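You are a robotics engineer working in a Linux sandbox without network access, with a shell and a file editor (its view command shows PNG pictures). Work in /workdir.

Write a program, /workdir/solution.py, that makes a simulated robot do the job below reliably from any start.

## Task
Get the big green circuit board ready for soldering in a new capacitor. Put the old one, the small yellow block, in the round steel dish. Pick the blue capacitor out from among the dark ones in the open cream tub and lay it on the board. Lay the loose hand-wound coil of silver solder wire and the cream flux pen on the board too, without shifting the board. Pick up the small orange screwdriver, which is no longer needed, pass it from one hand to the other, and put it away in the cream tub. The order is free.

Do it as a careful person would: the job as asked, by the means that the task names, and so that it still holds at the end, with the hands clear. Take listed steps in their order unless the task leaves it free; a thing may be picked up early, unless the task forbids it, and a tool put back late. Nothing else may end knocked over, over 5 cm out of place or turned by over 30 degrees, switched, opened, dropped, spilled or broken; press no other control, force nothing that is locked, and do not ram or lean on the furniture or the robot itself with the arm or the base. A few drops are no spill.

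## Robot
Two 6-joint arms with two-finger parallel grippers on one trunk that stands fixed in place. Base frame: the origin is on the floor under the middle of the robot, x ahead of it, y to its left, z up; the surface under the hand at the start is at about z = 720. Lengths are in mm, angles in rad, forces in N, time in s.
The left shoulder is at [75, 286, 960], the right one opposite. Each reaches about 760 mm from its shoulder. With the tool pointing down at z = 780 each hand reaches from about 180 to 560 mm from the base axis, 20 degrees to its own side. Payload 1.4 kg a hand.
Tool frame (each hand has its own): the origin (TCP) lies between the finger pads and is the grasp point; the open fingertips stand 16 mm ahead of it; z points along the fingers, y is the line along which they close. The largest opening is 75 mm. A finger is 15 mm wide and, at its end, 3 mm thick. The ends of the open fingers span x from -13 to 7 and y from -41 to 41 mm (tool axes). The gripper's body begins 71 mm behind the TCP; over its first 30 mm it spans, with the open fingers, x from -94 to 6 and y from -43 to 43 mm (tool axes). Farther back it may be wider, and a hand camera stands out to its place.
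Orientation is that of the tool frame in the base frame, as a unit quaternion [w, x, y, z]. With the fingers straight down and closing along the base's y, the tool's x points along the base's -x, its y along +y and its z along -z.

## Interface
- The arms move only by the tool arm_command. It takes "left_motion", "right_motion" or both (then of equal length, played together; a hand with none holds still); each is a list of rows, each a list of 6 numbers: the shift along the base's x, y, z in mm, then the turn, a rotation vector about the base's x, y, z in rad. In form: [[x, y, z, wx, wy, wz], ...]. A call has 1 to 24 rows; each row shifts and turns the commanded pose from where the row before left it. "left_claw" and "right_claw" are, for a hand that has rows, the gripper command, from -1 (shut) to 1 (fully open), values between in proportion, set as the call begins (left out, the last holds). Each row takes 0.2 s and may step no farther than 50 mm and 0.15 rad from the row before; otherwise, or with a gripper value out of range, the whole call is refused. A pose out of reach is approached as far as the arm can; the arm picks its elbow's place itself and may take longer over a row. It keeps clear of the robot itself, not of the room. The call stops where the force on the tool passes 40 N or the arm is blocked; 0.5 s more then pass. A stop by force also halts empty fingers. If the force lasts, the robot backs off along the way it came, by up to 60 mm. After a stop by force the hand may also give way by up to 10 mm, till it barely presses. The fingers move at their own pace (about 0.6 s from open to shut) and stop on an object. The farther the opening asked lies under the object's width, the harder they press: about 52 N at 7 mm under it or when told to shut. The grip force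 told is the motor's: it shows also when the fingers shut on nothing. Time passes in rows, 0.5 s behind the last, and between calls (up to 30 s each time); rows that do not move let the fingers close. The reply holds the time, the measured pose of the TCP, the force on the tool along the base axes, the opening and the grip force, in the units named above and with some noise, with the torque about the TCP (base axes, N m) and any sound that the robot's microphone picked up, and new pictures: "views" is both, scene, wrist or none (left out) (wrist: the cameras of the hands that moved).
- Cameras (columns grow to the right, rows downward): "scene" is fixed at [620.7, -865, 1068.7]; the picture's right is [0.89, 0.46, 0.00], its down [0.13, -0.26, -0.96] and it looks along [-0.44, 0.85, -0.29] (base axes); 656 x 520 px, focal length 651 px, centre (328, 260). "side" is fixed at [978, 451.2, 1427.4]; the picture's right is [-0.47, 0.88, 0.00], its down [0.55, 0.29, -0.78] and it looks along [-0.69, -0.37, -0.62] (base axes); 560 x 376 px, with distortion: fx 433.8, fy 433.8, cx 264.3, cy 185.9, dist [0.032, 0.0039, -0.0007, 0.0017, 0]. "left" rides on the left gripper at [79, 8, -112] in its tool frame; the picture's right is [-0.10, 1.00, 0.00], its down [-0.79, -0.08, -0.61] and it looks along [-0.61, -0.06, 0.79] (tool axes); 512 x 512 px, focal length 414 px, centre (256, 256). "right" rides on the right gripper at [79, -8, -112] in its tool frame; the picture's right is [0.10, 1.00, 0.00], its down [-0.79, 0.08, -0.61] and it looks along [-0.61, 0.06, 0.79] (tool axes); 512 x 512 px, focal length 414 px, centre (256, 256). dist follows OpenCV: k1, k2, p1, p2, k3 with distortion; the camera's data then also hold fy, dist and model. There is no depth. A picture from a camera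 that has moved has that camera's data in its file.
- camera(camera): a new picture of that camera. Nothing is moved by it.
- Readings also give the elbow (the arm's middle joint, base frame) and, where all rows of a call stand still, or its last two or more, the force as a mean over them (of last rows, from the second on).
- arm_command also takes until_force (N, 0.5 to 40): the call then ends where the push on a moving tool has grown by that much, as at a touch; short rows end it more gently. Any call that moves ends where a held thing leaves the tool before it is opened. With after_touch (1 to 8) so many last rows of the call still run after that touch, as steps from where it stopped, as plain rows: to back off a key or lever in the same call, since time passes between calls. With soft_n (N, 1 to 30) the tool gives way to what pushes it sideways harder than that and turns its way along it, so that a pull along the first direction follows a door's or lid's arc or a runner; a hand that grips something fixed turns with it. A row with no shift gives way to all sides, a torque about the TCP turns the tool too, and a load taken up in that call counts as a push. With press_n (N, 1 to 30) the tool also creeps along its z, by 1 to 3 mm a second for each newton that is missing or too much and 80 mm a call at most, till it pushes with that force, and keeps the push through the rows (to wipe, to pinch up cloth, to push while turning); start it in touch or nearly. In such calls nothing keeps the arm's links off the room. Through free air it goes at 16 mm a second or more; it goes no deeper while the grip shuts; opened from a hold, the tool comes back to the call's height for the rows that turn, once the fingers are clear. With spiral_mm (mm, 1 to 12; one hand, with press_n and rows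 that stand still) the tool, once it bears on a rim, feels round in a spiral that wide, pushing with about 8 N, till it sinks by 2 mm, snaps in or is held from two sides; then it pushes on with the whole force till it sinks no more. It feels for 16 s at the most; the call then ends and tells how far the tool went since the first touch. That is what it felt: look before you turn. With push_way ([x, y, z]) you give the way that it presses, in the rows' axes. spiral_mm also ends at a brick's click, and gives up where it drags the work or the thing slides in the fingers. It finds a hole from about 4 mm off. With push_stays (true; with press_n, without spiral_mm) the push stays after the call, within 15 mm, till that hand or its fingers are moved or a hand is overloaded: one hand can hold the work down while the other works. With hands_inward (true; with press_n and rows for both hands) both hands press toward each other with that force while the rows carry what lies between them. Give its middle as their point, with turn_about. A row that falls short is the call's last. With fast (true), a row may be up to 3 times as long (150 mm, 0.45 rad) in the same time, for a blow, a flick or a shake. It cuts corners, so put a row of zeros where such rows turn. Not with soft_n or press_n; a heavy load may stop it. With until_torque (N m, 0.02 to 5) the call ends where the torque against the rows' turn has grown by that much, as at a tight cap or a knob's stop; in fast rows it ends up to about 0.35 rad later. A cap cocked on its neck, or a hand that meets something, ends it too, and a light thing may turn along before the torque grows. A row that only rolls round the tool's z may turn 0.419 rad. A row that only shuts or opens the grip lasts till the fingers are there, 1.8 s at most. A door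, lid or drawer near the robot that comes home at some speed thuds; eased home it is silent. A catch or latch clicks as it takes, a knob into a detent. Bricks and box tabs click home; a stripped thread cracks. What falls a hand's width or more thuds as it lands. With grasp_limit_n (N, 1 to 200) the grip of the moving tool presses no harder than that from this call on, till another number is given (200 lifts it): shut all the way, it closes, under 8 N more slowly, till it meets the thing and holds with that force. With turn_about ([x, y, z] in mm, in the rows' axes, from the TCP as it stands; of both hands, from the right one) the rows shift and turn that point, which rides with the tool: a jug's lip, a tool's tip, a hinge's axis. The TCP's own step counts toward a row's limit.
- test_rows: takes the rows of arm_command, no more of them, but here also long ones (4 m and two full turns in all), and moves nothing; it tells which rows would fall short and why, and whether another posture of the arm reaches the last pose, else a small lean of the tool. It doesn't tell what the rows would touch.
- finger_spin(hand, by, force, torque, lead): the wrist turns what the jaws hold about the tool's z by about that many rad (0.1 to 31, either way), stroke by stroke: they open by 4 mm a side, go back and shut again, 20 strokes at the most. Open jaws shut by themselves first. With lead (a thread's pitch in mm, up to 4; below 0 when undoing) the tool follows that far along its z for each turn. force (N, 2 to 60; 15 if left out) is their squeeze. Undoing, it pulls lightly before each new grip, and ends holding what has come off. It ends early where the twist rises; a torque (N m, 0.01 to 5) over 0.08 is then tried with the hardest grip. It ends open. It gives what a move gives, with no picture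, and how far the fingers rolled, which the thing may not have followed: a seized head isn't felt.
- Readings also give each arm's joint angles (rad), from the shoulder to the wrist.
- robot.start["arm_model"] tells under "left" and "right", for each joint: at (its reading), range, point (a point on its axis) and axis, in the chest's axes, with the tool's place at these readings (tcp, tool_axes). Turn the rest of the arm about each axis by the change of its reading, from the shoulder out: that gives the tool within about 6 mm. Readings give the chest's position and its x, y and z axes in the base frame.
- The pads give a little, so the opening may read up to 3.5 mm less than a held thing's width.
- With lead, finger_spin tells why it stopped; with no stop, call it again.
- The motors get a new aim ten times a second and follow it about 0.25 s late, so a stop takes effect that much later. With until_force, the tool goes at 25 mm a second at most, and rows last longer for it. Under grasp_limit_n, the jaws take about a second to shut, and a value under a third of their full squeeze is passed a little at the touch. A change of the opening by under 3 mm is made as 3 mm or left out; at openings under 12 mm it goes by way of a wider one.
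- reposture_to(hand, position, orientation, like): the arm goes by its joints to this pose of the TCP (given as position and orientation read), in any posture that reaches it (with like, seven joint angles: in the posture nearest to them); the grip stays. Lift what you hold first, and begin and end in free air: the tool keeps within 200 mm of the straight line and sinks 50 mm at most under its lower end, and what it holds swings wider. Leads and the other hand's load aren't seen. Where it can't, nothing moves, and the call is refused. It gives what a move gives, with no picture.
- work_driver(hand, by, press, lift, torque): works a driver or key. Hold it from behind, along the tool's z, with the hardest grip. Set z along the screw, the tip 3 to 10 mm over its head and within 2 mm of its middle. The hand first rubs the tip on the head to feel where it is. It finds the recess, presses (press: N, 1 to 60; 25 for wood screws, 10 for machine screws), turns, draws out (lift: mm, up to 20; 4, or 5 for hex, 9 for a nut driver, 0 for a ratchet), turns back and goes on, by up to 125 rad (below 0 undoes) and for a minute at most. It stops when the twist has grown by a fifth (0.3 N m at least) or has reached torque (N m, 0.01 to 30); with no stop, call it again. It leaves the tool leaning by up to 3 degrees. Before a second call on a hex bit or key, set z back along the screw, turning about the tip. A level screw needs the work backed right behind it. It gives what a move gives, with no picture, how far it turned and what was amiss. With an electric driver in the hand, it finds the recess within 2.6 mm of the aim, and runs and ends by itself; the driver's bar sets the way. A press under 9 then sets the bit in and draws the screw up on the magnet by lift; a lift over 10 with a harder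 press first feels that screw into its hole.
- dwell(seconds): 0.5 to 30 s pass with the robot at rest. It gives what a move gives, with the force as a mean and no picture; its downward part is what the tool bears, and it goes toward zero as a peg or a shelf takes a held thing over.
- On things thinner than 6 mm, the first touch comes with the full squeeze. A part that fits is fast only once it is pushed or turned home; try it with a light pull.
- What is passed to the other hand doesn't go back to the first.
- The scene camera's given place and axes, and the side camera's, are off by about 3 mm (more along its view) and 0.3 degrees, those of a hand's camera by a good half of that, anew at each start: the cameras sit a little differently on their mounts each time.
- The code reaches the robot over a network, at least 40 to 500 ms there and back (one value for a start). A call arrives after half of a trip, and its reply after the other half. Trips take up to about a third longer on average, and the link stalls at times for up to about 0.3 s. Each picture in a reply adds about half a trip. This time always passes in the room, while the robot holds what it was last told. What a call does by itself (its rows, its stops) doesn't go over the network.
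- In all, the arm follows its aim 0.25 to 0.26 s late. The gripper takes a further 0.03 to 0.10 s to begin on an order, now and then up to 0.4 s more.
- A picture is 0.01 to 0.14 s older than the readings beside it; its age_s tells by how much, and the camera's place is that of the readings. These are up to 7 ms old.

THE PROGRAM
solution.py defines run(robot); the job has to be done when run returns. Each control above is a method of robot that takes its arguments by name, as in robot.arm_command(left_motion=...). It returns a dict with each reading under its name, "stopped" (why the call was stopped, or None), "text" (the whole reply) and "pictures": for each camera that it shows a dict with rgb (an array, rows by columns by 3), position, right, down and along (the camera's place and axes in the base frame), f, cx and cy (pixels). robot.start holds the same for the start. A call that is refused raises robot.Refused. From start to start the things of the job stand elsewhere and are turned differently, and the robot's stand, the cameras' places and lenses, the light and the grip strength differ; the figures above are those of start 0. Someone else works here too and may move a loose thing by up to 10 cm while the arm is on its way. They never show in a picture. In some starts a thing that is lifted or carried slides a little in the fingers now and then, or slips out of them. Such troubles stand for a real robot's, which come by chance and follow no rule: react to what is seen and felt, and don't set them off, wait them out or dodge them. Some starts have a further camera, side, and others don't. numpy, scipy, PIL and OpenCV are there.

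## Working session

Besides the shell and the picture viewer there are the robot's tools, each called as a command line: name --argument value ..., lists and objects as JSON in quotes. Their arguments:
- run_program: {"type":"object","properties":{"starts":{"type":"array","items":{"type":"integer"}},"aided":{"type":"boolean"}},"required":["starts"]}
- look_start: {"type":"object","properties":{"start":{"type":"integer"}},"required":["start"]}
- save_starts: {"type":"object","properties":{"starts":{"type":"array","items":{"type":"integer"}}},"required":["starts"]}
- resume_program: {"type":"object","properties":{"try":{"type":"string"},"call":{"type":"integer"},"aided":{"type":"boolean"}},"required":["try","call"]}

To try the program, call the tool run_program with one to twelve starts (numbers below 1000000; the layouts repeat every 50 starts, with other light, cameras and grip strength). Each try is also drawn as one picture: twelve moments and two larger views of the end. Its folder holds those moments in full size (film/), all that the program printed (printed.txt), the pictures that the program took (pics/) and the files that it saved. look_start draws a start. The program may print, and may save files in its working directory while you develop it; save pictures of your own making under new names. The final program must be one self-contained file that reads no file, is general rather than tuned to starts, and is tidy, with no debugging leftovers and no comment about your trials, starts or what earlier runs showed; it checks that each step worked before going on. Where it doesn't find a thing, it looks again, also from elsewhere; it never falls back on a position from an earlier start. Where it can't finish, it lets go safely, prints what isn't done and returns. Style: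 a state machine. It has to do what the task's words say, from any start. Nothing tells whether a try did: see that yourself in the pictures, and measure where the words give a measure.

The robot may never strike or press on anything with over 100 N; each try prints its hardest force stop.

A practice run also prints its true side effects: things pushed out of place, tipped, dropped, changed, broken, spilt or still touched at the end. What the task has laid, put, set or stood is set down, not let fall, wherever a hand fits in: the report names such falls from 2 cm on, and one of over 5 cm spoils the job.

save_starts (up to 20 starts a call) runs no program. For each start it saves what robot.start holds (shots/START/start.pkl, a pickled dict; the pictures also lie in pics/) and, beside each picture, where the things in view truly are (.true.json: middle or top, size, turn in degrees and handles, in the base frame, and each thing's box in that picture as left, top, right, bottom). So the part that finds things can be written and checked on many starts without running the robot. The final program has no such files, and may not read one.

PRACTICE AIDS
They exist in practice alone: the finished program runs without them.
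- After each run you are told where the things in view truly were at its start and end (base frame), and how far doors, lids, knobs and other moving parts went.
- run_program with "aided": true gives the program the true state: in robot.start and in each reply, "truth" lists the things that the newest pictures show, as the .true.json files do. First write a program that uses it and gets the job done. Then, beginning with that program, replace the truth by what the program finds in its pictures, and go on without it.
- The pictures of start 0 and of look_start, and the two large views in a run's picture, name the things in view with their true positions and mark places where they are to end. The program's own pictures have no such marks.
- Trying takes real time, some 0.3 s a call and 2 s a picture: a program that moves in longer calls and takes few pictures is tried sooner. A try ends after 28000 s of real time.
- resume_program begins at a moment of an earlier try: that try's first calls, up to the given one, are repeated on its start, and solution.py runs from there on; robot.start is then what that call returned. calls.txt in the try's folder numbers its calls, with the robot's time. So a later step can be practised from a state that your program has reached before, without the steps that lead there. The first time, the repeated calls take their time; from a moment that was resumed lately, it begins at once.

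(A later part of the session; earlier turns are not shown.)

```bash
cd /workdir && cat src/40_plan.py src/20_calib.py dev/logwrap.py dev/mk.sh dev/t_plan.py
```

```text
# --------------------------------------------------------------------------
# Planning: how to take a thing, where to pass it over and where to lay it
# --------------------------------------------------------------------------

PITCHES = np.array([-20, -10, 0, 10, 20, 25, 30, 35, 40]) * DEG
SLIMMEST_PITCH = 20 * DEG
BLUNT_PITCH = 31 * DEG  # at which the fingers' backs do not overhang what lies beyond a thing
CLUTTER_X = 450.0       # beyond which the bench is crowded
IN_SIGHT = np.array([-18, 0, 155])  # the point that a hand's camera sees best, in the tool frame
GRASP_PLAYS = (24, 15)  # how much wider than a thing the fingers open to take it
RELEASE_PLAY = 9.0      # and to let go of it
RELEASE_GAP = 3.0       # left under a thing, so that the hand does not press on its support
TAKING_OPENING = 42.0
CROSSING = 110 * DEG    # between the hands when they pass a thing over
PASSING_COST = 3.0      # of passing over a thing that need not be


@dataclass(eq=False)
class Errand:
    thing: Shape
    goal: Shape
    station: float = 0.0    # its place on the board, to the left of the middle
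    pass_over: bool = False
    taker: str = None       # the hand that it has been passed to
    setbacks: int = 0
    laid: bool = False      # set down by the hand, as opposed to fallen
    done: bool = False      # and seen there


class Contact(NamedTuple):
    """A hand at a thing, to take it or to let it go."""
    cost: float
    hand: str
    hold: Hold
    thing: Pose
    tool: Pose
    opening: float
    passing: bool = False   # whether the thing is to go on to the other hand

    @property
    def grip(self):
        """The tool's pose in the thing's frame."""
        return self.thing.inverse() @ self.tool


def other(hand):
    return HANDS[1 - HANDS.index(hand)]


def cheapest(options, count=1):
    return sorted((option for option in options if option[0] < np.inf),
                  key=lambda option: option[0])[:count]


def dearer(contacts, costs):
    """The contacts with costs added, cheapest first."""
    return cheapest([c._replace(cost=c.cost + cost) for c, cost in zip(contacts, costs)], None)


def crowding(gap, wanted):
    """The cost of a gap that is narrower than wanted."""
    return np.where(gap > 0, 4 * ramp(gap, wanted, 0) ** 2, np.inf)


def hold_cost(hold):
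    return hold.width / 40 + (hold.along / 30) ** 2


def grip_at(hold, pitch, depth):
    """The tool in a thing's frame, with the thing's middle `depth` short of the fingertips."""
    axes = hand_axes(hold.heading, pitch)
    return Pose([hold.along, 0, 0] - axes @ [-0.35 * depth, 0, FINGERTIP - depth], axes)


def lowest_point(tool, opening):
    tips = tool.place(box_corners((-FINGER_FRONT, FINGER_FRONT),
                                  (-opening / 2 - 3, opening / 2 + 3), (FINGERTIP,)))
    return tips[tips[:, 2].argmin()]


class Planner:
    def __init__(self, arms, bench):
        self.arms = arms
        self.bench = bench
        self.shunned = []   # tool poses at which a step has failed

    def strain(self, hand, tools):
        """The cost of poses for an arm: little, unless a joint is near its end."""
        arm = self.arms[hand]
        joints, reached = arm.solve(tools)
        margin = np.minimum(joints - arm.limits[0], arm.limits[1] - joints)
        return np.where(reached, np.sum(ramp(margin, 0.4, 0) ** 2, axis=1), np.inf)

    def lookouts(self, hand, point):
        """Poses from which a hand's camera sees a place, from up to three sides."""
        arm, poses = self.arms[hand], []
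        for side in (0, -50, 50):
            options = []
            for pitch in (0, -12, 12, -25, 22, 32):
                axes = hand_axes(arm.bearing(point) + side * DEG, pitch * DEG)
                options.append(Pose(np.r_[point[:2], self.bench.level + 15] - axes @ IN_SIGHT, axes))
            clear = [pose.place(hand_points(FULL_OPENING))[:, 0].min() > TRUNK_FRONT - 15
                     for pose in options]
            poses += list(itertools.compress(options, arm.solve(options)[1] & clear))[:1]
        return poses

    def rate(self, contacts, thing, support, room=14):
        """Contacts of one hand, cheapest first, with the cost of room and reach added."""
        if not contacts:
            return []
        shapes = {opening: hand_points(opening) for opening in {c.opening for c in contacts}}
        points = np.array([c.tool.place(shapes[c.opening]) for c in contacts])
        gaps = self.bench.room(points, thing, support).min(axis=1)
        costs = (2.5 * crowding(gaps + 5, room + 5)
                 + 2.5 * crowding(points[..., 0].min(axis=1) - TRUNK_FRONT + 6, 25))
        for tool in self.shunned:
            apart = np.array([way(tool, c.tool) for c in contacts]) / np.repeat([20, 0.3], 3)
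            costs += 3 * np.exp(-np.sum(apart ** 2, axis=1))
        contacts = dearer(contacts, costs)
        for z in (TRAVEL_Z, None):
            if contacts:
                tools = [c.tool.at_height(z) if z else c.tool for c in contacts]
                contacts = dearer(contacts, self.strain(contacts[0].hand, tools) / 2)
        return contacts

    def grasps(self, thing, hand):
        pose = self.bench.poses[thing]
        tips = pose.p[2] - thing.height + (3 if thing in BLOCKS else 0)
        leans = np.array([0, -8, 8, -15, 15] if thing in RODS else [0]) * DEG
        best_pitch, facing = (BLUNT_PITCH, 4) if pose.p[0] > CLUTTER_X else (SLIMMEST_PITCH, 0.3)
        contacts = []
        for hold, pitch, lean, play in itertools.product(thing.holds, PITCHES, leans, GRASP_PLAYS):
            frame, opening = pose.rolled(lean), hold.width + play
            heights = [lowest_point(frame @ grip_at(hold, pitch, depth), opening)[2]
                       for depth in (30, -10)]
            tool = frame @ grip_at(hold, pitch, np.interp(tips, heights, (30, -10)))
            cost = (((pitch - best_pitch) / 0.35) ** 2 + (lean / 0.1) ** 2 + hold_cost(hold)
                    + (GRASP_PLAYS[0] - play) / 5 + facing * (1 - tool.R[1, 1]))
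            contacts.append(Contact(cost, hand, hold, frame, tool, opening))
        return self.rate(contacts, thing, self.bench.support(pose.p))

    def rests_on_board(self, errand):
        board = self.bench.poses[BOARD]
        wanted = errand.station * np.sign(board.R[1, 1])
        uphill = np.arctan2(board.R[2, 1], board.R[2, 0])
        yaws = uphill + np.arange(0, 360, 15) * DEG
        for yaw, x, y in itertools.product(yaws, range(-45, 46, 15), range(-135, 136, 15)):
            rest = flat_pose(x, y, errand.thing.height, yaw)
            edge = -box_gap(rest.place(errand.thing.points)[:, :2], BOARD_HALF).max()
            cost = (x / 40) ** 2 + ((y - wanted) / 50) ** 2 + crowding(edge, 20)
            if errand.thing in RODS:
                cost += 8 * np.sin(yaw - uphill) ** 2
            yield cost, yaw, rest

    def rests_in_vessel(self, errand):
        wall, floor = WALLS[errand.goal], self.bench.floor(errand.goal)
        span = np.arange(-wall.straight - 9, wall.straight + 10, 3)
        places = box_corners(span, span, (errand.thing.height,))
        axis = np.outer(np.linspace(-1, 1, 14), [errand.thing.radius, 0, 0])
        for yaw in np.arange(0, 360, 5 if errand.goal is TUB else 15) * DEG:
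            axes = turn(yaw * UP)
            points = places[:, None] + errand.thing.points @ axes.T - wall.depth * UP
            gaps = -wall.beyond(points).max(axis=1) - wall.thickness / 2
            if errand.goal is TUB:
                clutter = self.bench.clutter_under(floor.place(places[:, None] + axis @ axes.T))
                costs = crowding(gaps + 1, 8) / 2 + 20 * clutter.mean(axis=1)
            else:
                costs = crowding(gaps, 20)
            yield from ((cost, yaw, Pose(place, axes)) for cost, place in zip(costs, places))

    @staticmethod
    def rests_on_table(errand):
        for yaw, x, y in itertools.product(ROUND, range(280, 401, 30), range(-540, 541, 30)):
            cost = ((x - 330) / 100) ** 2 + ((abs(y) - 380) / 150) ** 2
            yield cost, yaw, flat_pose(x, y, errand.thing.height, yaw)

    def rests(self, errand):
        """Poses in which the thing would be where it belongs: a few for each turn, with costs."""
        floor, points = self.bench.floor(errand.goal), errand.thing.points
        options = {BOARD: self.rests_on_board,
                   None: self.rests_on_table}.get(errand.goal, self.rests_in_vessel)(errand)
        rests = []
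        for _, group in itertools.groupby(options, key=lambda option: option[1]):
            group = [(cost, floor @ rest) for cost, _, rest in group if cost < np.inf]
            if group:
                gaps = self.bench.room(np.array([rest.place(points) for _, rest in group]),
                                       errand.thing, errand.goal).min(axis=1)
                rests += cheapest([(cost + crowding(gap, 20), rest)
                                   for (cost, rest), gap in zip(group, gaps)],
                                  6 if errand.goal is TUB else 40)
        return cheapest(rests, 200 if errand.thing in RODS else 400)

    def set_downs(self, errand, rests, held):
        """The ways to lay a held thing down, cheapest first."""
        leans = np.array([0, -10, 10, -20, 20, -30, 30] if errand.thing in RODS else [0]) * DEG
        opening, contacts = held.hold.width + RELEASE_PLAY, []
        for lean in leans:
            roll = flat_pose(0, 0, 0).rolled(lean)
            grip = roll @ held.grip
            fall = RELEASE_GAP - min(lowest_point(grip, opening)[2] + errand.thing.height, 0)
            extra = (lean / 0.5) ** 2 + (fall / (10 if errand.goal is TUB else 4)) ** 2
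            for cost, rest in rests:
                rest = rest.shifted(fall * UP)
                contacts.append(Contact(cost + extra, held.hand, held.hold, rest @ roll, rest @ grip,
                                        opening))
        if errand.goal is TUB and contacts:
            tips = box_corners((-14, 7), (-16, 16), (8,))
            clutter = self.bench.clutter_under(np.array([c.tool.place(tips) for c in contacts]))
            contacts = dearer(contacts, 6 * clutter.max(axis=1))
        return self.rate(contacts, errand.thing, errand.goal, 8 if errand.goal is TUB else 14)

    def best_with_set_down(self, errand, rests, contacts):
        """Of ways to take a thing, the one that costs least together with laying it down."""
        best = []
        for contact in cheapest(contacts, None):
            if not rests or best and contact.cost + rests[0][0] > best[0].cost - 0.8:
                break
            best = cheapest(best + [contact._replace(cost=contact.cost + set_down.cost)
                                    for set_down in self.set_downs(errand, rests, contact)[:1]])
        return best

    def best_with_passing(self, errand, rests, grasps):
        """Of ways to take a rod, the one that costs least together with the other hand's part."""
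        firsts = {(grasp.hand, grasp.hold): grasp for grasp in reversed(cheapest(grasps, None))}
        return cheapest(grasp._replace(cost=grasp.cost + PASSING_COST + taking.cost, passing=True)
                        for grasp in cheapest(firsts.values(), 6)
                        for taking in self.taking(errand, rests, grasp))

    def grasp(self, errand):
        """How to take the thing.  Once it has been passed over, it stays with the second hand."""
        grasps = [grasp for hand in HANDS for grasp in self.grasps(errand.thing, hand)]
        rests, best = self.rests(errand), []
        if errand.taker or not errand.pass_over:
            best = self.best_with_set_down(errand, rests, [grasp for grasp in grasps
                                                           if errand.taker in (None, grasp.hand)])
        settled = best and (errand.taker or best[0].cost < 2 * PASSING_COST)
        if errand.thing in RODS and not settled:
            best = cheapest(best + self.best_with_passing(errand, rests, grasps))
        if not best:
            raise Setback("no hand can take it and bring it to its place")
        return best[0]

    def set_down(self, errand, held):
        options = self.set_downs(errand, self.rests(errand), held)
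        if not options:
            raise Setback("its place is out of reach")
        return options[0]

    def taking(self, errand, rests, given):
        """How the other hand had best take a rod over, as a list of one or none."""
        return self.best_with_set_down(errand, rests, [
            Contact(((pitch - SLIMMEST_PITCH) / 0.25) ** 2 + hold_cost(hold), other(given.hand),
                    hold, flat_pose(0, 0, 0), grip_at(hold, pitch, 10), TAKING_OPENING)
            for hold in errand.thing.holds for pitch in np.array([10, 20, 30]) * DEG
            if hold.along != given.hold.along and hold.heading == given.hold.heading])

    def meeting(self, errand, held):
        """The giver's pose and the taker's contact for passing a rod over."""
        takings = self.taking(errand, self.rests(errand), held)
        if not takings:
            raise Setback("the other hand cannot bring it to its place")
        taking = takings[0]
        side = (1 if held.hand == "right" else -1) * np.cos(held.hold.heading)
        sites = [flat_pose(x, y, TRAVEL_Z + 14, held.hold.heading + yaw * DEG).rolled(side * lean * DEG)
                 for x, y, yaw, lean in itertools.product(range(340, 461, 30), range(-240, 241, 40),
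                                                          (-15, 0, 15), (45, 55, 65))]
        turned = [site.rolled(-side * CROSSING) for site in sites]
        costs = (self.strain(held.hand, [site @ held.grip for site in sites])
                 + self.strain(taking.hand, [site @ taking.grip for site in turned])
                 + [np.sum(((site.p[:2] - (400, 0)) / 200) ** 2) + site.R[1, 0] ** 2
                    + (abs(site.R[2, 1]) - np.sin(CROSSING / 2)) ** 2 for site in sites])
        best = np.argmin(costs)
        if costs[best] == np.inf:
            raise Setback("the hands cannot meet")
        return (sites[best] @ held.grip,
                taking._replace(thing=turned[best], tool=turned[best] @ taking.grip))


# --------------------------------------------------------------------------
# Calibration: the arms' errors, from spots that several pictures share
# --------------------------------------------------------------------------

class Spots(NamedTuple):
    places: np.ndarray
    slants: np.ndarray
    looks: np.ndarray
    angles: np.ndarray


def find_spots(view):
    """Distinctive spots on the bench, described as they would look from above."""
    patch = Patch(150, 900, -620, 620, TABLE_Z + 10, 0.9)
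    grid = patch.points()
    grey = (255 * (cv2.cvtColor(view.rgb, cv2.COLOR_RGB2GRAY) / 255) ** 0.7).astype(np.uint8)
    above, free = cv2.split(view.sample(np.dstack([grey, view.free]), grid))
    free = cv2.erode(free, np.ones((9, 9), np.uint8))
    left, top, width, height = cv2.boundingRect(free)
    if min(width, height) < 30:
        return None
    window = np.s_[top:top + height, left:left + width]
    sift = cv2.SIFT_create(1500, contrastThreshold=0.02)
    keys, looks = sift.detectAndCompute(above[window], free[window])
    if len(keys) < 10:
        return None
    columns, rows = np.array([key.pt for key in keys]).T
    places = patch.point(rows + top, columns + left)
    return Spots(places, view.slants(view.project(places)),
                 np.sqrt(looks / looks.sum(axis=1, keepdims=True)),
                 np.array([key.angle for key in keys]))


def match_spots(a, b):
    """Index pairs of the spots that are the same in two pictures."""
    unlike = 2 - 2 * a.looks @ b.looks.T
    apart = np.hypot(*(np.subtract.outer(a.places[:, k], b.places[:, k]) for k in (0, 1)))
    turned = np.abs((np.subtract.outer(a.angles, b.angles) + 180) % 360 - 180)
    unlike[(apart > 130) | (turned > 35)] = 4
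    best = unlike.argmin(axis=1)
    first, second = np.partition(unlike, 1, axis=1)[:, :2].T
    mutual = unlike.argmin(axis=0)[best] == np.arange(len(best))
    own = np.flatnonzero(mutual & (first < 0.6 * second) & (first < 0.3))
    if len(own) >= 10:
        _, agree = cv2.findHomography(a.places[own, :2], b.places[best[own], :2], cv2.RANSAC, 8)
        if agree is not None and agree.sum() >= 8:
            return np.column_stack([own, best[own]])[agree[:, 0] > 0]
    return np.zeros((0, 2), int)


def track_spots(views):
    """Sightings of shared spots: in which view, of which spot, at what slant, roughly where."""
    found = [(k, spots) for k, spots in enumerate(map(find_spots, views)) if spots]
    starts = np.cumsum([0] + [len(spots.places) for _, spots in found])
    pairs = np.vstack([match_spots(found[a][1], found[b][1]) + starts[[a, b]]
                       for a, b in itertools.combinations(range(len(found)), 2)])
    links = sparse.coo_matrix((np.ones(len(pairs)), pairs.T), shape=(starts[-1],) * 2)
    count, spot = connected_components(links, directed=False)
    view = np.repeat([k for k, _ in found], np.diff(starts))
    tally = np.zeros((count, len(views)), int)
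    np.add.at(tally, (spot, view), 1)
    keep = ((tally.sum(axis=1) >= 2) & (tally.max(axis=1) == 1))[spot]
    return (view[keep], np.unique(spot[keep], return_inverse=True)[1],
            np.vstack([spots.slants for _, spots in found])[keep],
            np.vstack([spots.places for _, spots in found])[keep])


def camera_slopes(view):
    """How the camera shifts and turns with the view's own play and with its arm's errors."""
    if view.arm is None:
        return np.eye(6), None
    arm = view.arm
    _, R, pivots, axes = arm.chain(arm.true_joints(view.joints))
    joints = np.hstack([np.cross(axes, view.pose.p - arm.errors[Arm.BASE] - pivots), axes]).T
    return joints, np.hstack([joints, joints[:, 1:4] * arm.loads(view.joints), np.eye(6, 3),
                              np.kron(np.eye(2), R)])


def calibrate(arms, views):
    """Adjust the arms' errors till all pictures agree (a bundle adjustment).
    Returns for each arm how many sightings bear the result out."""
    view_of, spot_of, slants, rough = track_spots(views)
    if len(spot_of) == 0:
        return [0] * len(arms)
    spots = np.column_stack([np.bincount(spot_of, c) / np.bincount(spot_of) for c in rough.T])
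    unknowns = [arm.errors for arm in arms] + [view.play for view in views]
    first = np.cumsum([0] + [len(part) for part in unknowns])
    spread = np.concatenate([Arm.ERROR_SPREAD] * len(arms)
                            + [[0.12 * DEG] * 6 if view.arm else [3.0] * 3 + [0.2 * DEG] * 3
                               for view in views])
    focal = np.array([view.focal[0] for view in views])[view_of]
    spot_stiffness = np.array([1e-6, 1e-6, 1e-5])
    on_bench = np.ones(len(spots), bool)

    def blocks(data, columns, width):
        return sparse.bsr_matrix((data, columns, np.arange(len(data) + 1)),
                                 shape=(data.shape[1] * len(data), data.shape[2] * width)).tocsr()

    for tolerance in np.maximum(0.8, 60 * 0.7 ** np.arange(24)):
        to_cameras = np.zeros((len(views), 6, first[-1]))
        for k, view in enumerate(views):
            own, shared = camera_slopes(view)
            to_cameras[k, :, first[len(arms) + k]:first[len(arms) + k + 1]] = own
            if view.arm:
                index = arms.index(view.arm)
                to_cameras[k, :, first[index]:first[index + 1]] = shared
        to_cameras = to_cameras.reshape(-1, first[-1])

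        axes = np.array([view.pose.R.T for view in views])[view_of]
        lines = spots[spot_of] - np.array([view.pose.p for view in views])[view_of]
        local = apply(axes, lines)
        depth = np.maximum(local[:, 2], 50)
        seen = local[:, :2] / depth[:, None]
        miss = (seen - slants) * focal[:, None]
        off = np.linalg.norm(miss, axis=1)
        on_bench &= np.abs(spots[:, 2] - TABLE_Z) < 200
        weight = on_bench[spot_of] / np.hypot(1, off / tolerance) / max(0.7, tolerance / 4)
        by_spot = ((axes[:, :2] - seen[..., None] * axes[:, 2:])
                   * (weight * focal / depth)[:, None, None])
        by_camera = np.concatenate([-by_spot, np.cross(by_spot, lines[:, None])], axis=2)

        C, S = blocks(by_camera, view_of, len(views)), blocks(by_spot, spot_of, len(spots))
        miss = (miss * weight[:, None]).ravel()
        firmness = np.tile(np.diag(spot_stiffness), (len(spots), 1, 1))
        np.add.at(firmness, spot_of, by_spot.swapaxes(1, 2) @ by_spot)
        give = blocks(np.linalg.inv(firmness), np.arange(len(spots)), len(spots))
        spot_pull = S.T @ miss + ((spots - rough[0]) * UP * spot_stiffness).ravel()
        coupling = C.T @ S
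        normal = (C.T @ C - coupling @ give @ coupling.T).toarray()
        pull = C.T @ miss - coupling @ (give @ spot_pull)
        step = -np.linalg.solve(to_cameras.T @ normal @ to_cameras + np.diag(spread ** -2),
                                to_cameras.T @ pull + np.concatenate(unknowns) / spread ** 2)
        spots -= (give @ (spot_pull + coupling.T @ (to_cameras @ step))).reshape(-1, 3)
        for part, change in zip(unknowns, np.split(step, first[1:-1])):
            part += change
        for view in views:
            view.update()
    agreeing = np.bincount(view_of[(off < 1.5) & on_bench[spot_of]], minlength=len(views))
    return [sum(count for count, view in zip(agreeing, views) if view.arm is arm) for arm in arms]




_run = run
def run(robot):
    import pickle, builtins, traceback
    log=[('start',{},robot.start)]
    class W:
        start=robot.start; Refused=robot.Refused
        def __getattr__(s,name):
            def f(**k):
                r=getattr(robot,name)(**k); log.append((name,k,r)); return r
            return f
    global print, fit
    said=[]
    def print(*a):
        log.append(('print',' '.join(map(str,a)),{})); said.append(log[-1][1][:110])
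    def plain(c): return c and dict(hand=c.hand,hold=tuple(c.hold),thing=tuple(c.thing),tool=tuple(c.tool),cost=c.cost)
    def wrap(name):
        f=getattr(Job,name); f=getattr(f,'inner',f)
        def g(self):
            log.append(('state',dict(name=name,thing=self.errand and self.errand.thing.name,plan=plain(self.plan),held=plain(self.held),
                poses={s.name:tuple(p) for s,p in self.bench.poses.items()},level=self.bench.level,errors={h:a.errors.copy() for h,a in self.body.arms.items()},cams={c:e.copy() for c,e in self.body.camera_errors.items()}),{}))
            return f(self)
        g.inner=f; setattr(Job,name,g)
    for st in State:
        if st is not State.DONE: wrap(st.name.lower())
    _st=getattr(Body.steer,'inner',Body.steer)
    def steer(self,hand,goal,*a,**k):
        p=self.pose(hand).p; _st(self,hand,goal,*a,**k); log[-1]=(log[-1][0],dict(log[-1][1],goal=goal.p,step=goal.p-p,miss=way(goal,self.pose(hand))),log[-1][2])
    steer.inner=_st; Body.steer=steer
    _fit=getattr(fit,'inner',fit)
    def fit(shape,views,guess,*a,**k):
        s=_fit(shape,views,guess,*a,**k); log.append(('fit',dict(thing=shape.name,n=len(views),guess=tuple(guess),pose=tuple(s.pose),agreement=s.agreement,amount=s.amount),{})); return s
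    fit.inner=_fit
    try: _run(W())
    finally:
        def small(r):
            r=dict(r)
            if 'pictures' in r: r['pictures']={c:dict(p,rgb=cv2.imencode('.png',np.ascontiguousarray(p['rgb']))[1]) for c,p in r['pictures'].items()}
            return r
        pickle.dump([(n,k,small(r)) for n,k,r in log],open('log.pkl','wb'))
        builtins.print(len(said),list(dict.fromkeys(said))[:6])
cd /workdir
cat src/*.py > dev/m.py
cat src/*.py dev/logwrap.py $1 > solution.py
from common import *; from m import *; from t_see import N,truth
import time,sys
def true_bench(n):
    s,t=load(n); B=Bench()
    for sh in N: B.poses[sh]=truth(sh,t)
    P=B.poses[BOARD]; B.poses[BOARD]=Pose(P.p,P.R@turn([0.077,-0.036,0]))
    g=B.poses[TUB].place(TUB_FLOOR.points()); c=np.zeros(g.shape[:2]); t0=load(0)[1]; T0=truth(TUB,t0)
    for k,th in t0.items():
        if 'capacitor' in k and 'yellow' not in k:
            c=np.maximum(c,box_gap(flat_pose(*th['centre'],th['yaw']*DEG).local(T0.place(TUB_FLOOR.points()))[...,:2],np.array(th['size'][:2])/2)<(th['foot_top_z'][1]-735)/4)
    B.clutter=ndimage.gaussian_filter(c,2.5)
    return {h:Arm(h,s) for h in HANDS},B
def ang(tool):
    return np.array(Rotation.from_matrix(tool.R@np.diag([-1,1,-1])).as_euler('ZXY',degrees=True)*[1,1,-1]).round()[[0,2,1]].astype(int)
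if __name__=='__main__':
  for n in range(int(sys.argv[1]),int(sys.argv[2])):
    A,B=true_bench(n); P=Planner(A,B); out=[]; t0=time.time()
    for e in [e for e in [Errand(COIL,BOARD,90),Errand(NEW_CAPACITOR,BOARD,10),Errand(PEN,BOARD,-90),Errand(OLD_CAPACITOR,DISH),Errand(SCREWDRIVER,TUB,pass_over=True)] if len(sys.argv)<4 or e.thing.name[:3] in sys.argv[3]]:
        try:
            g=P.grasp(e); txt="%s%.1f%s@%d"%(g.hand[0],g.cost,ang(g.tool),g.hold.along)
            if g.passing:
                _,g=P.meeting(e,g); txt+=' %d'%g.hold.along
            d=P.set_down(e,g); B.poses[e.thing]=d.thing
            txt+='>%.1f%s'%(d.cost,B.floor(e.goal).local(d.thing.place([d.hold.along,0,0])).round().astype(int))
            if e.thing in RODS: txt+=str(ang(d.tool))
        except Setback as x: txt='FAIL '+str(x)
        out.append(' '.join(txt.split()))
    print(n,' | '.join(out),'%.0fs'%(time.time()-t0))
```

```bash
cd /workdir/dev && sh mk.sh && (timeout 550 python t_plan.py 0 18 > /tmp/p1.txt 2>&1 & timeout 550 python t_plan.py 18 36 > /tmp/p2.txt 2>&1; wait); cat /tmp/p1.txt /tmp/p2.txt
```

```text
0 l1.8[ 5 30 0]@0>0.6[ 0 -90 9] | l2.8[-138 10 0]@0>0.6[ 0 -15 12] | r9.7[-81 10 -8]@-2>0.9[14 88 11][56 5 10] | r1.5[-3 20 0]@0>1.0[ 0 0 10] | r14.7[18 10 0]@-14 -50>7.4[ 53 -53 17][-93 10 -10] 35s
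1 l1.8[-6 30 0]@0>0.6[ 0 90 9] | r2.2[122 30 0]@0>0.6[ 0 0 12] | r0.9[32 20 0]@-2>0.6[ -1 -92 11][74 25 0] | r1.5[-20 20 0]@0>1.0[ 0 0 10] | r16.7[6 0 0]@-50 -14>8.3[50 20 17][-173 10 10] 15s
2 l1.7[-2 30 0]@0>0.6[ 0 -90 9] | l4.4[-65 20 0]@0>0.6[ 0 -15 12] | r1.6[82 30 0]@-2>0.7[16 92 11][65 25 0] | r3.2[47 25 0]@0>1.3[ 0 0 10] | r13.4[40 30 0]@-50 -14>5.8[52 17 18][-95 20 -10] 18s
3 l1.7[ 4 30 0]@0>0.6[ 0 -90 9] | r2.7[120 30 0]@0>1.1[15 15 12] | r1.1[-62 25 0]@-2>0.6[ 1 92 11][82 20 0] | r1.7[-74 20 0]@0>1.0[ 0 0 10] | r15.8[45 20 0]@-14 -50>8.6[ 17 -48 15][-26 10 0] 17s
4 l1.7[ 0 30 0]@0>0.6[ 0 -90 9] | l1.6[-21 25 0]@0>0.6[ 0 -15 12] | r3.0[64 40 0]@-2>1.5[ 1 107 11][52 35 0] | r1.8[86 20 0]@0>1.0[ 0 0 10] | r17.9[ 49 -10 0]@-14 -50>7.5[50 25 17][-56 10 -10] 20s
5 l1.7[-2 30 0]@0>0.6[ 0 90 9] | r2.5[37 20 0]@0>0.7[ 0 0 12] | r1.6[-37 10 0]@-2>0.7[ 14 -92 11][65 15 0] | r1.7[70 20 0]@0>1.0[ 0 0 10] | r13.0[-129 20 0]@-50 -14>5.8[52 17 18][-84 20 -10] 17s
6 l1.7[ 1 30 0]@0>0.6[ 0 90 9] | l2.3[64 25 0]@0>0.6[ 0 15 12] | r1.4[82 30 0]@-2>0.6[ 1 -88 11][59 35 0] | r1.5[40 20 0]@0>1.0[ 0 0 10] | r12.6[63 20 0]@-50 -14>5.8[52 17 18][-57 20 -10] 19s
7 l1.7[ 2 30 0]@0>0.6[ 0 90 9] | l2.6[-36 0 0]@0>0.6[ 0 15 12] | r0.9[ 0 20 0]@-2>0.6[ 1 -88 11][64 25 0] | r3.5[-30 20 0]@0>1.9[-3 0 10] | r13.2[-62 10 0]@-14 -50>5.7[53 50 17][-162 10 10] 18s
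8 l1.8[ 6 30 0]@0>0.6[ 0 90 9] | l2.6[-71 10 0]@0>0.6[ 0 15 12] | l11.8[-155 30 8]@-2>0.7[ -1 -92 11][60 35 10] | r2.7[-7 20 0]@0>1.9[ 3 0 10] | r15.7[ 5 10 0]@-50 -14>8.3[36 13 17][-46 10 -10] 22s
9 l1.7[-2 30 0]@0>0.6[ 0 -90 9] | l2.4[-69 10 0]@0>0.6[ 0 -15 12] | r2.9[-11 30 0]@-38>0.6[-16 56 11][55 25 0] | r3.0[-10 20 0]@0>1.9[ 3 0 10] | r13.9[-53 20 0]@-14 -50>7.2[53 50 20][-14 20 -20] 16s
10 l1.7[ 0 30 0]@0>0.6[ 0 -90 9] | l2.3[-41 10 0]@0>0.6[ 0 -15 12] | r2.5[-30 40 0]@-2>1.1[14 88 11][73 35 0] | r1.7[-65 20 0]@0>1.0[ 0 0 10] | r12.4[-5 20 0]@-50 -14>5.8[52 17 18][ 18 20 -10] 18s
11 l1.7[ 0 30 0]@0>0.6[ 0 90 9] | l1.8[-54 25 0]@0>0.6[ 0 15 12] | r3.3[28 35 0]@-2>2.4[-29 -73 11][68 40 1] | r3.2[37 30 0]@0>1.9[ 0 0 10] | r14.7[-69 30 0]@-14 -50>5.1[53 50 17][ 0 10 10] 19s
12 l1.8[-7 30 0]@0>0.6[ 0 90 9] | l1.7[-38 25 0]@0>0.6[ 0 15 12] | r1.2[-85 20 0]@-2>0.6[ 1 -88 11][65 25 0] | r1.9[15 20 0]@0>1.0[ 0 0 10] | r13.3[42 20 0]@-50 -14>6.7[52 17 18][-158 20 -10] 18s
13 l1.7[ 4 30 0]@0>0.6[ 0 -90 9] | l1.7[-51 25 0]@0>0.6[ 0 -15 12] | r10.5[-34 -10 0]@34 -2>2.8[ 1 92 15][70 5 0] | r2.8[39 25 0]@0>1.3[ 0 0 10] | r13.7[58 20 0]@-50 -14>7.0[52 17 18][-171 20 -10] 38s
14 l1.7[-1 30 0]@0>0.6[ 0 90 9] | l1.7[-40 25 0]@0>0.6[ 0 15 12] | r1.4[86 20 0]@-2>0.8[-14 -88 11][62 25 0] | r2.3[25 25 0]@0>1.3[ 0 0 10] | r12.4[-16 30 0]@-14 -50>5.2[53 50 17][14 10 10] 15s
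15 l1.8[ 7 30 0]@0>0.6[ 0 -90 9] | l2.2[-141 25 0]@0>0.6[ 0 -15 12] | r2.9[70 40 0]@-2>1.3[31 92 11][76 35 0] | r1.8[95 20 0]@0>1.0[ 0 0 10] | r12.4[79 20 0]@-14 -50>5.1[53 50 17][-87 10 10] 27s
16 l1.7[-4 30 0]@0>0.6[ 0 -90 9] | l2.3[-144 25 0]@0>0.6[ 0 -15 12] | r2.4[63 40 0]@-2>0.9[14 88 11][65 35 0] | r1.7[81 20 0]@0>1.0[ 0 0 10] | r12.2[-44 20 0]@-14 -50>5.1[53 50 17][-90 10 10] 19s
17 l1.7[ 3 30 0]@0>0.6[ 0 90 9] | l1.7[-44 25 0]@0>0.6[ 0 15 12] | r1.1[77 20 0]@-2>0.6[ 1 -88 11][61 25 0] | r1.8[92 20 0]@0>1.0[ 0 0 10] | r14.0[-97 20 0]@-50 -14>6.6[52 17 17][-165 10 -10] 21s
18 l1.7[ 1 30 0]@0>0.6[ 0 90 9] | l2.1[-134 25 0]@0>0.6[ 0 15 12] | r9.1[ 3 10 0]@-38 -2>2.8[ -1 -91 15][-103 5 0] | r2.8[42 20 0]@0>1.0[ 0 0 10] | r12.5[-41 10 0]@-14 -50>5.1[53 50 17][-80 10 10] 45s
19 l1.8[ 6 30 0]@0>0.6[ 0 -90 9] | l1.6[22 25 0]@0>0.6[ 0 -15 12] | r1.4[82 30 0]@-2>0.6[-1 88 11][64 25 0] | r1.7[79 20 0]@0>1.0[ 0 0 10] | r12.8[82 20 0]@-50 -14>5.8[52 17 18][-99 20 -10] 20s
20 l1.8[-5 30 0]@0>0.6[ 0 -90 9] | l2.0[-95 25 0]@0>0.6[ 0 -15 12] | r2.3[100 30 0]@-2>0.7[ 1 92 11][70 25 0] | r1.6[57 20 0]@0>1.0[ 0 0 10] | r13.6[-39 20 0]@-50 -14>6.4[53 14 17][-40 10 10] 16s
21 l1.7[-1 30 0]@0>0.6[ 0 -90 9] | l2.1[-143 25 0]@0>0.6[ 0 -15 12] | r1.1[-53 20 0]@-2>0.6[ 1 92 11][68 15 0] | r1.5[-11 20 0]@0>1.0[ 0 0 10] | r14.9[-96 25 -8]@-14 -50>5.1[53 50 17][-88 10 10] 22s
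22 l1.8[-6 30 0]@0>0.6[ 0 90 9] | l2.4[-48 10 0]@0>0.6[ 0 15 12] | r1.5[-54 25 0]@-2>0.9[ 1 -88 11][71 30 0] | r4.0[75 30 0]@0>2.8[ 0 6 10] | r12.5[-30 20 0]@-50 -14>5.8[52 17 18][ 12 20 -10] 21s
23 l1.8[ 5 30 0]@0>0.6[ 0 -90 9] | l1.7[-37 25 0]@0>0.6[ 0 -15 12] | r2.0[ 9 30 0]@-2>1.4[15 88 11][77 25 1] | r1.5[23 20 0]@0>1.0[ 0 0 10] | r13.0[-43 20 0]@-50 -14>6.4[52 17 18][-158 20 -10] 16s
24 l1.7[-2 30 0]@0>0.6[ 0 90 9] | r5.5[ 38 -10 0]@0>2.2[-15 -30 12] | r1.1[-7 20 0]@-2>0.7[ 16 -88 11][76 25 0] | r3.3[-5 25 0]@0>2.4[ 0 6 10] | r15.9[84 30 0]@-14 -50>5.1[53 50 17][-88 10 10] 21s
25 l1.8[ 6 30 0]@0>0.6[ 0 90 9] | l1.7[35 25 0]@0>0.6[ 0 15 12] | r3.0[103 35 0]@-2>0.9[-14 -88 11][75 40 0] | r1.5[-19 20 0]@0>1.0[ 0 0 10] | r14.1[-45 20 0]@-14 -50>6.9[50 25 15][-1 10 0] 21s
26 l1.8[ 6 30 0]@0>0.6[ 0 -90 9] | l2.1[-134 25 0]@0>0.6[ 0 -15 12] | r7.7[-31 10 -8]@-2>4.9[ -1 119 13][21 6 18] | r2.3[29 20 0]@0>1.0[ 0 0 10] | r14.0[19 20 0]@-14 -50>7.3[ 54 -50 18][-85 20 10] 38s
27 l1.7[ 0 30 0]@0>0.6[ 0 90 9] | r2.3[124 25 0]@0>0.8[ 0 0 12] | r3.2[-39 0 0]@-2>1.7[ -14 -103 11][49 5 0] | r2.1[76 25 0]@0>1.3[ 0 0 10] | r12.6[-57 20 0]@-50 -14>5.8[52 17 18][ 3 20 -10] 13s
28 l1.7[ 3 30 0]@0>0.6[ 0 90 9] | l2.3[-49 10 0]@0>0.6[ 0 15 12] | r1.0[59 20 0]@-2>0.6[ -1 -92 11][54 25 0] | r2.1[23 20 0]@0>1.0[ 0 0 10] | r14.9[ 1 20 0]@-14 -50>7.8[ 53 -53 17][ -5 10 -10] 17s
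29 l1.7[-2 30 0]@0>0.6[ 0 90 9] | r2.3[131 25 0]@0>0.8[-15 0 12] | r6.0[33 10 8]@-38>1.7[ 1 -70 11][ 79 15 -10] | r3.5[55 20 0]@0>1.0[ 0 0 10] | r14.9[ 2 20 0]@-14 -50>7.8[ 53 -53 17][ -5 10 -10] 16s
30 l1.7[ 3 30 0]@0>0.6[ 0 -90 9] | r2.7[134 30 0]@0>1.0[ 0 15 12] | r1.6[-91 20 0]@-2>0.8[-16 88 11][59 15 0] | r1.5[36 20 0]@0>1.0[ 0 0 10] | r13.7[-70 20 0]@-50 -14>6.4[52 17 17][-167 10 10] 16s
31 l1.7[ 3 30 0]@0>0.6[ 0 -90 9] | l2.8[-123 10 0]@0>0.6[ 0 -15 12] | r8.9[-19 10 0]@-38 -2>2.8[-1 89 15][51 5 0] | r1.7[-73 20 0]@0>1.0[ 0 0 10] | r16.5[-91 30 0]@-50 -14>5.8[52 17 18][-64 20 -10] 53s
32 l1.7[ 2 30 0]@0>0.6[ 0 90 9] | l1.8[-57 25 0]@0>0.6[ 0 15 12] | r1.4[94 20 0]@-2>0.8[-16 -92 11][84 25 0] | r1.7[84 20 0]@0>1.0[ 0 0 10] | r14.2[-89 20 0]@-14 -50>7.3[ 54 -50 18][-7 20 10] 19s
33 l1.7[ 2 30 0]@0>0.6[ 0 -90 9] | l2.6[63 25 0]@0>0.6[ 0 -15 12] | r7.4[34 25 8]@-38>3.1[-9 76 13][44 20 19] | r3.1[103 20 0]@0>2.0[ 0 3 10] | r15.3[7 0 0]@-14 -50>6.9[50 25 15][28 10 0] 35s
34 l1.8[ 6 30 0]@0>0.6[ 0 -90 9] | l1.7[39 25 0]@0>0.6[ 0 -15 12] | r1.5[100 20 0]@-2>0.8[16 92 11][64 15 0] | r3.4[27 20 0]@0>1.9[ 0 3 10] | r12.4[12 20 0]@-50 -14>5.8[52 17 18][-82 20 -10] 16s
35 l1.8[-6 30 0]@0>0.6[ 0 -90 9] | l2.4[-62 10 0]@0>0.6[ 0 -15 12] | r1.3[52 20 0]@-2>0.8[14 88 11][62 15 0] | r1.8[ 7 20 0]@0>1.0[ 0 0 10] | r12.5[45 20 0]@-50 -14>5.8[52 17 18][ -3 20 -10] 16s
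```

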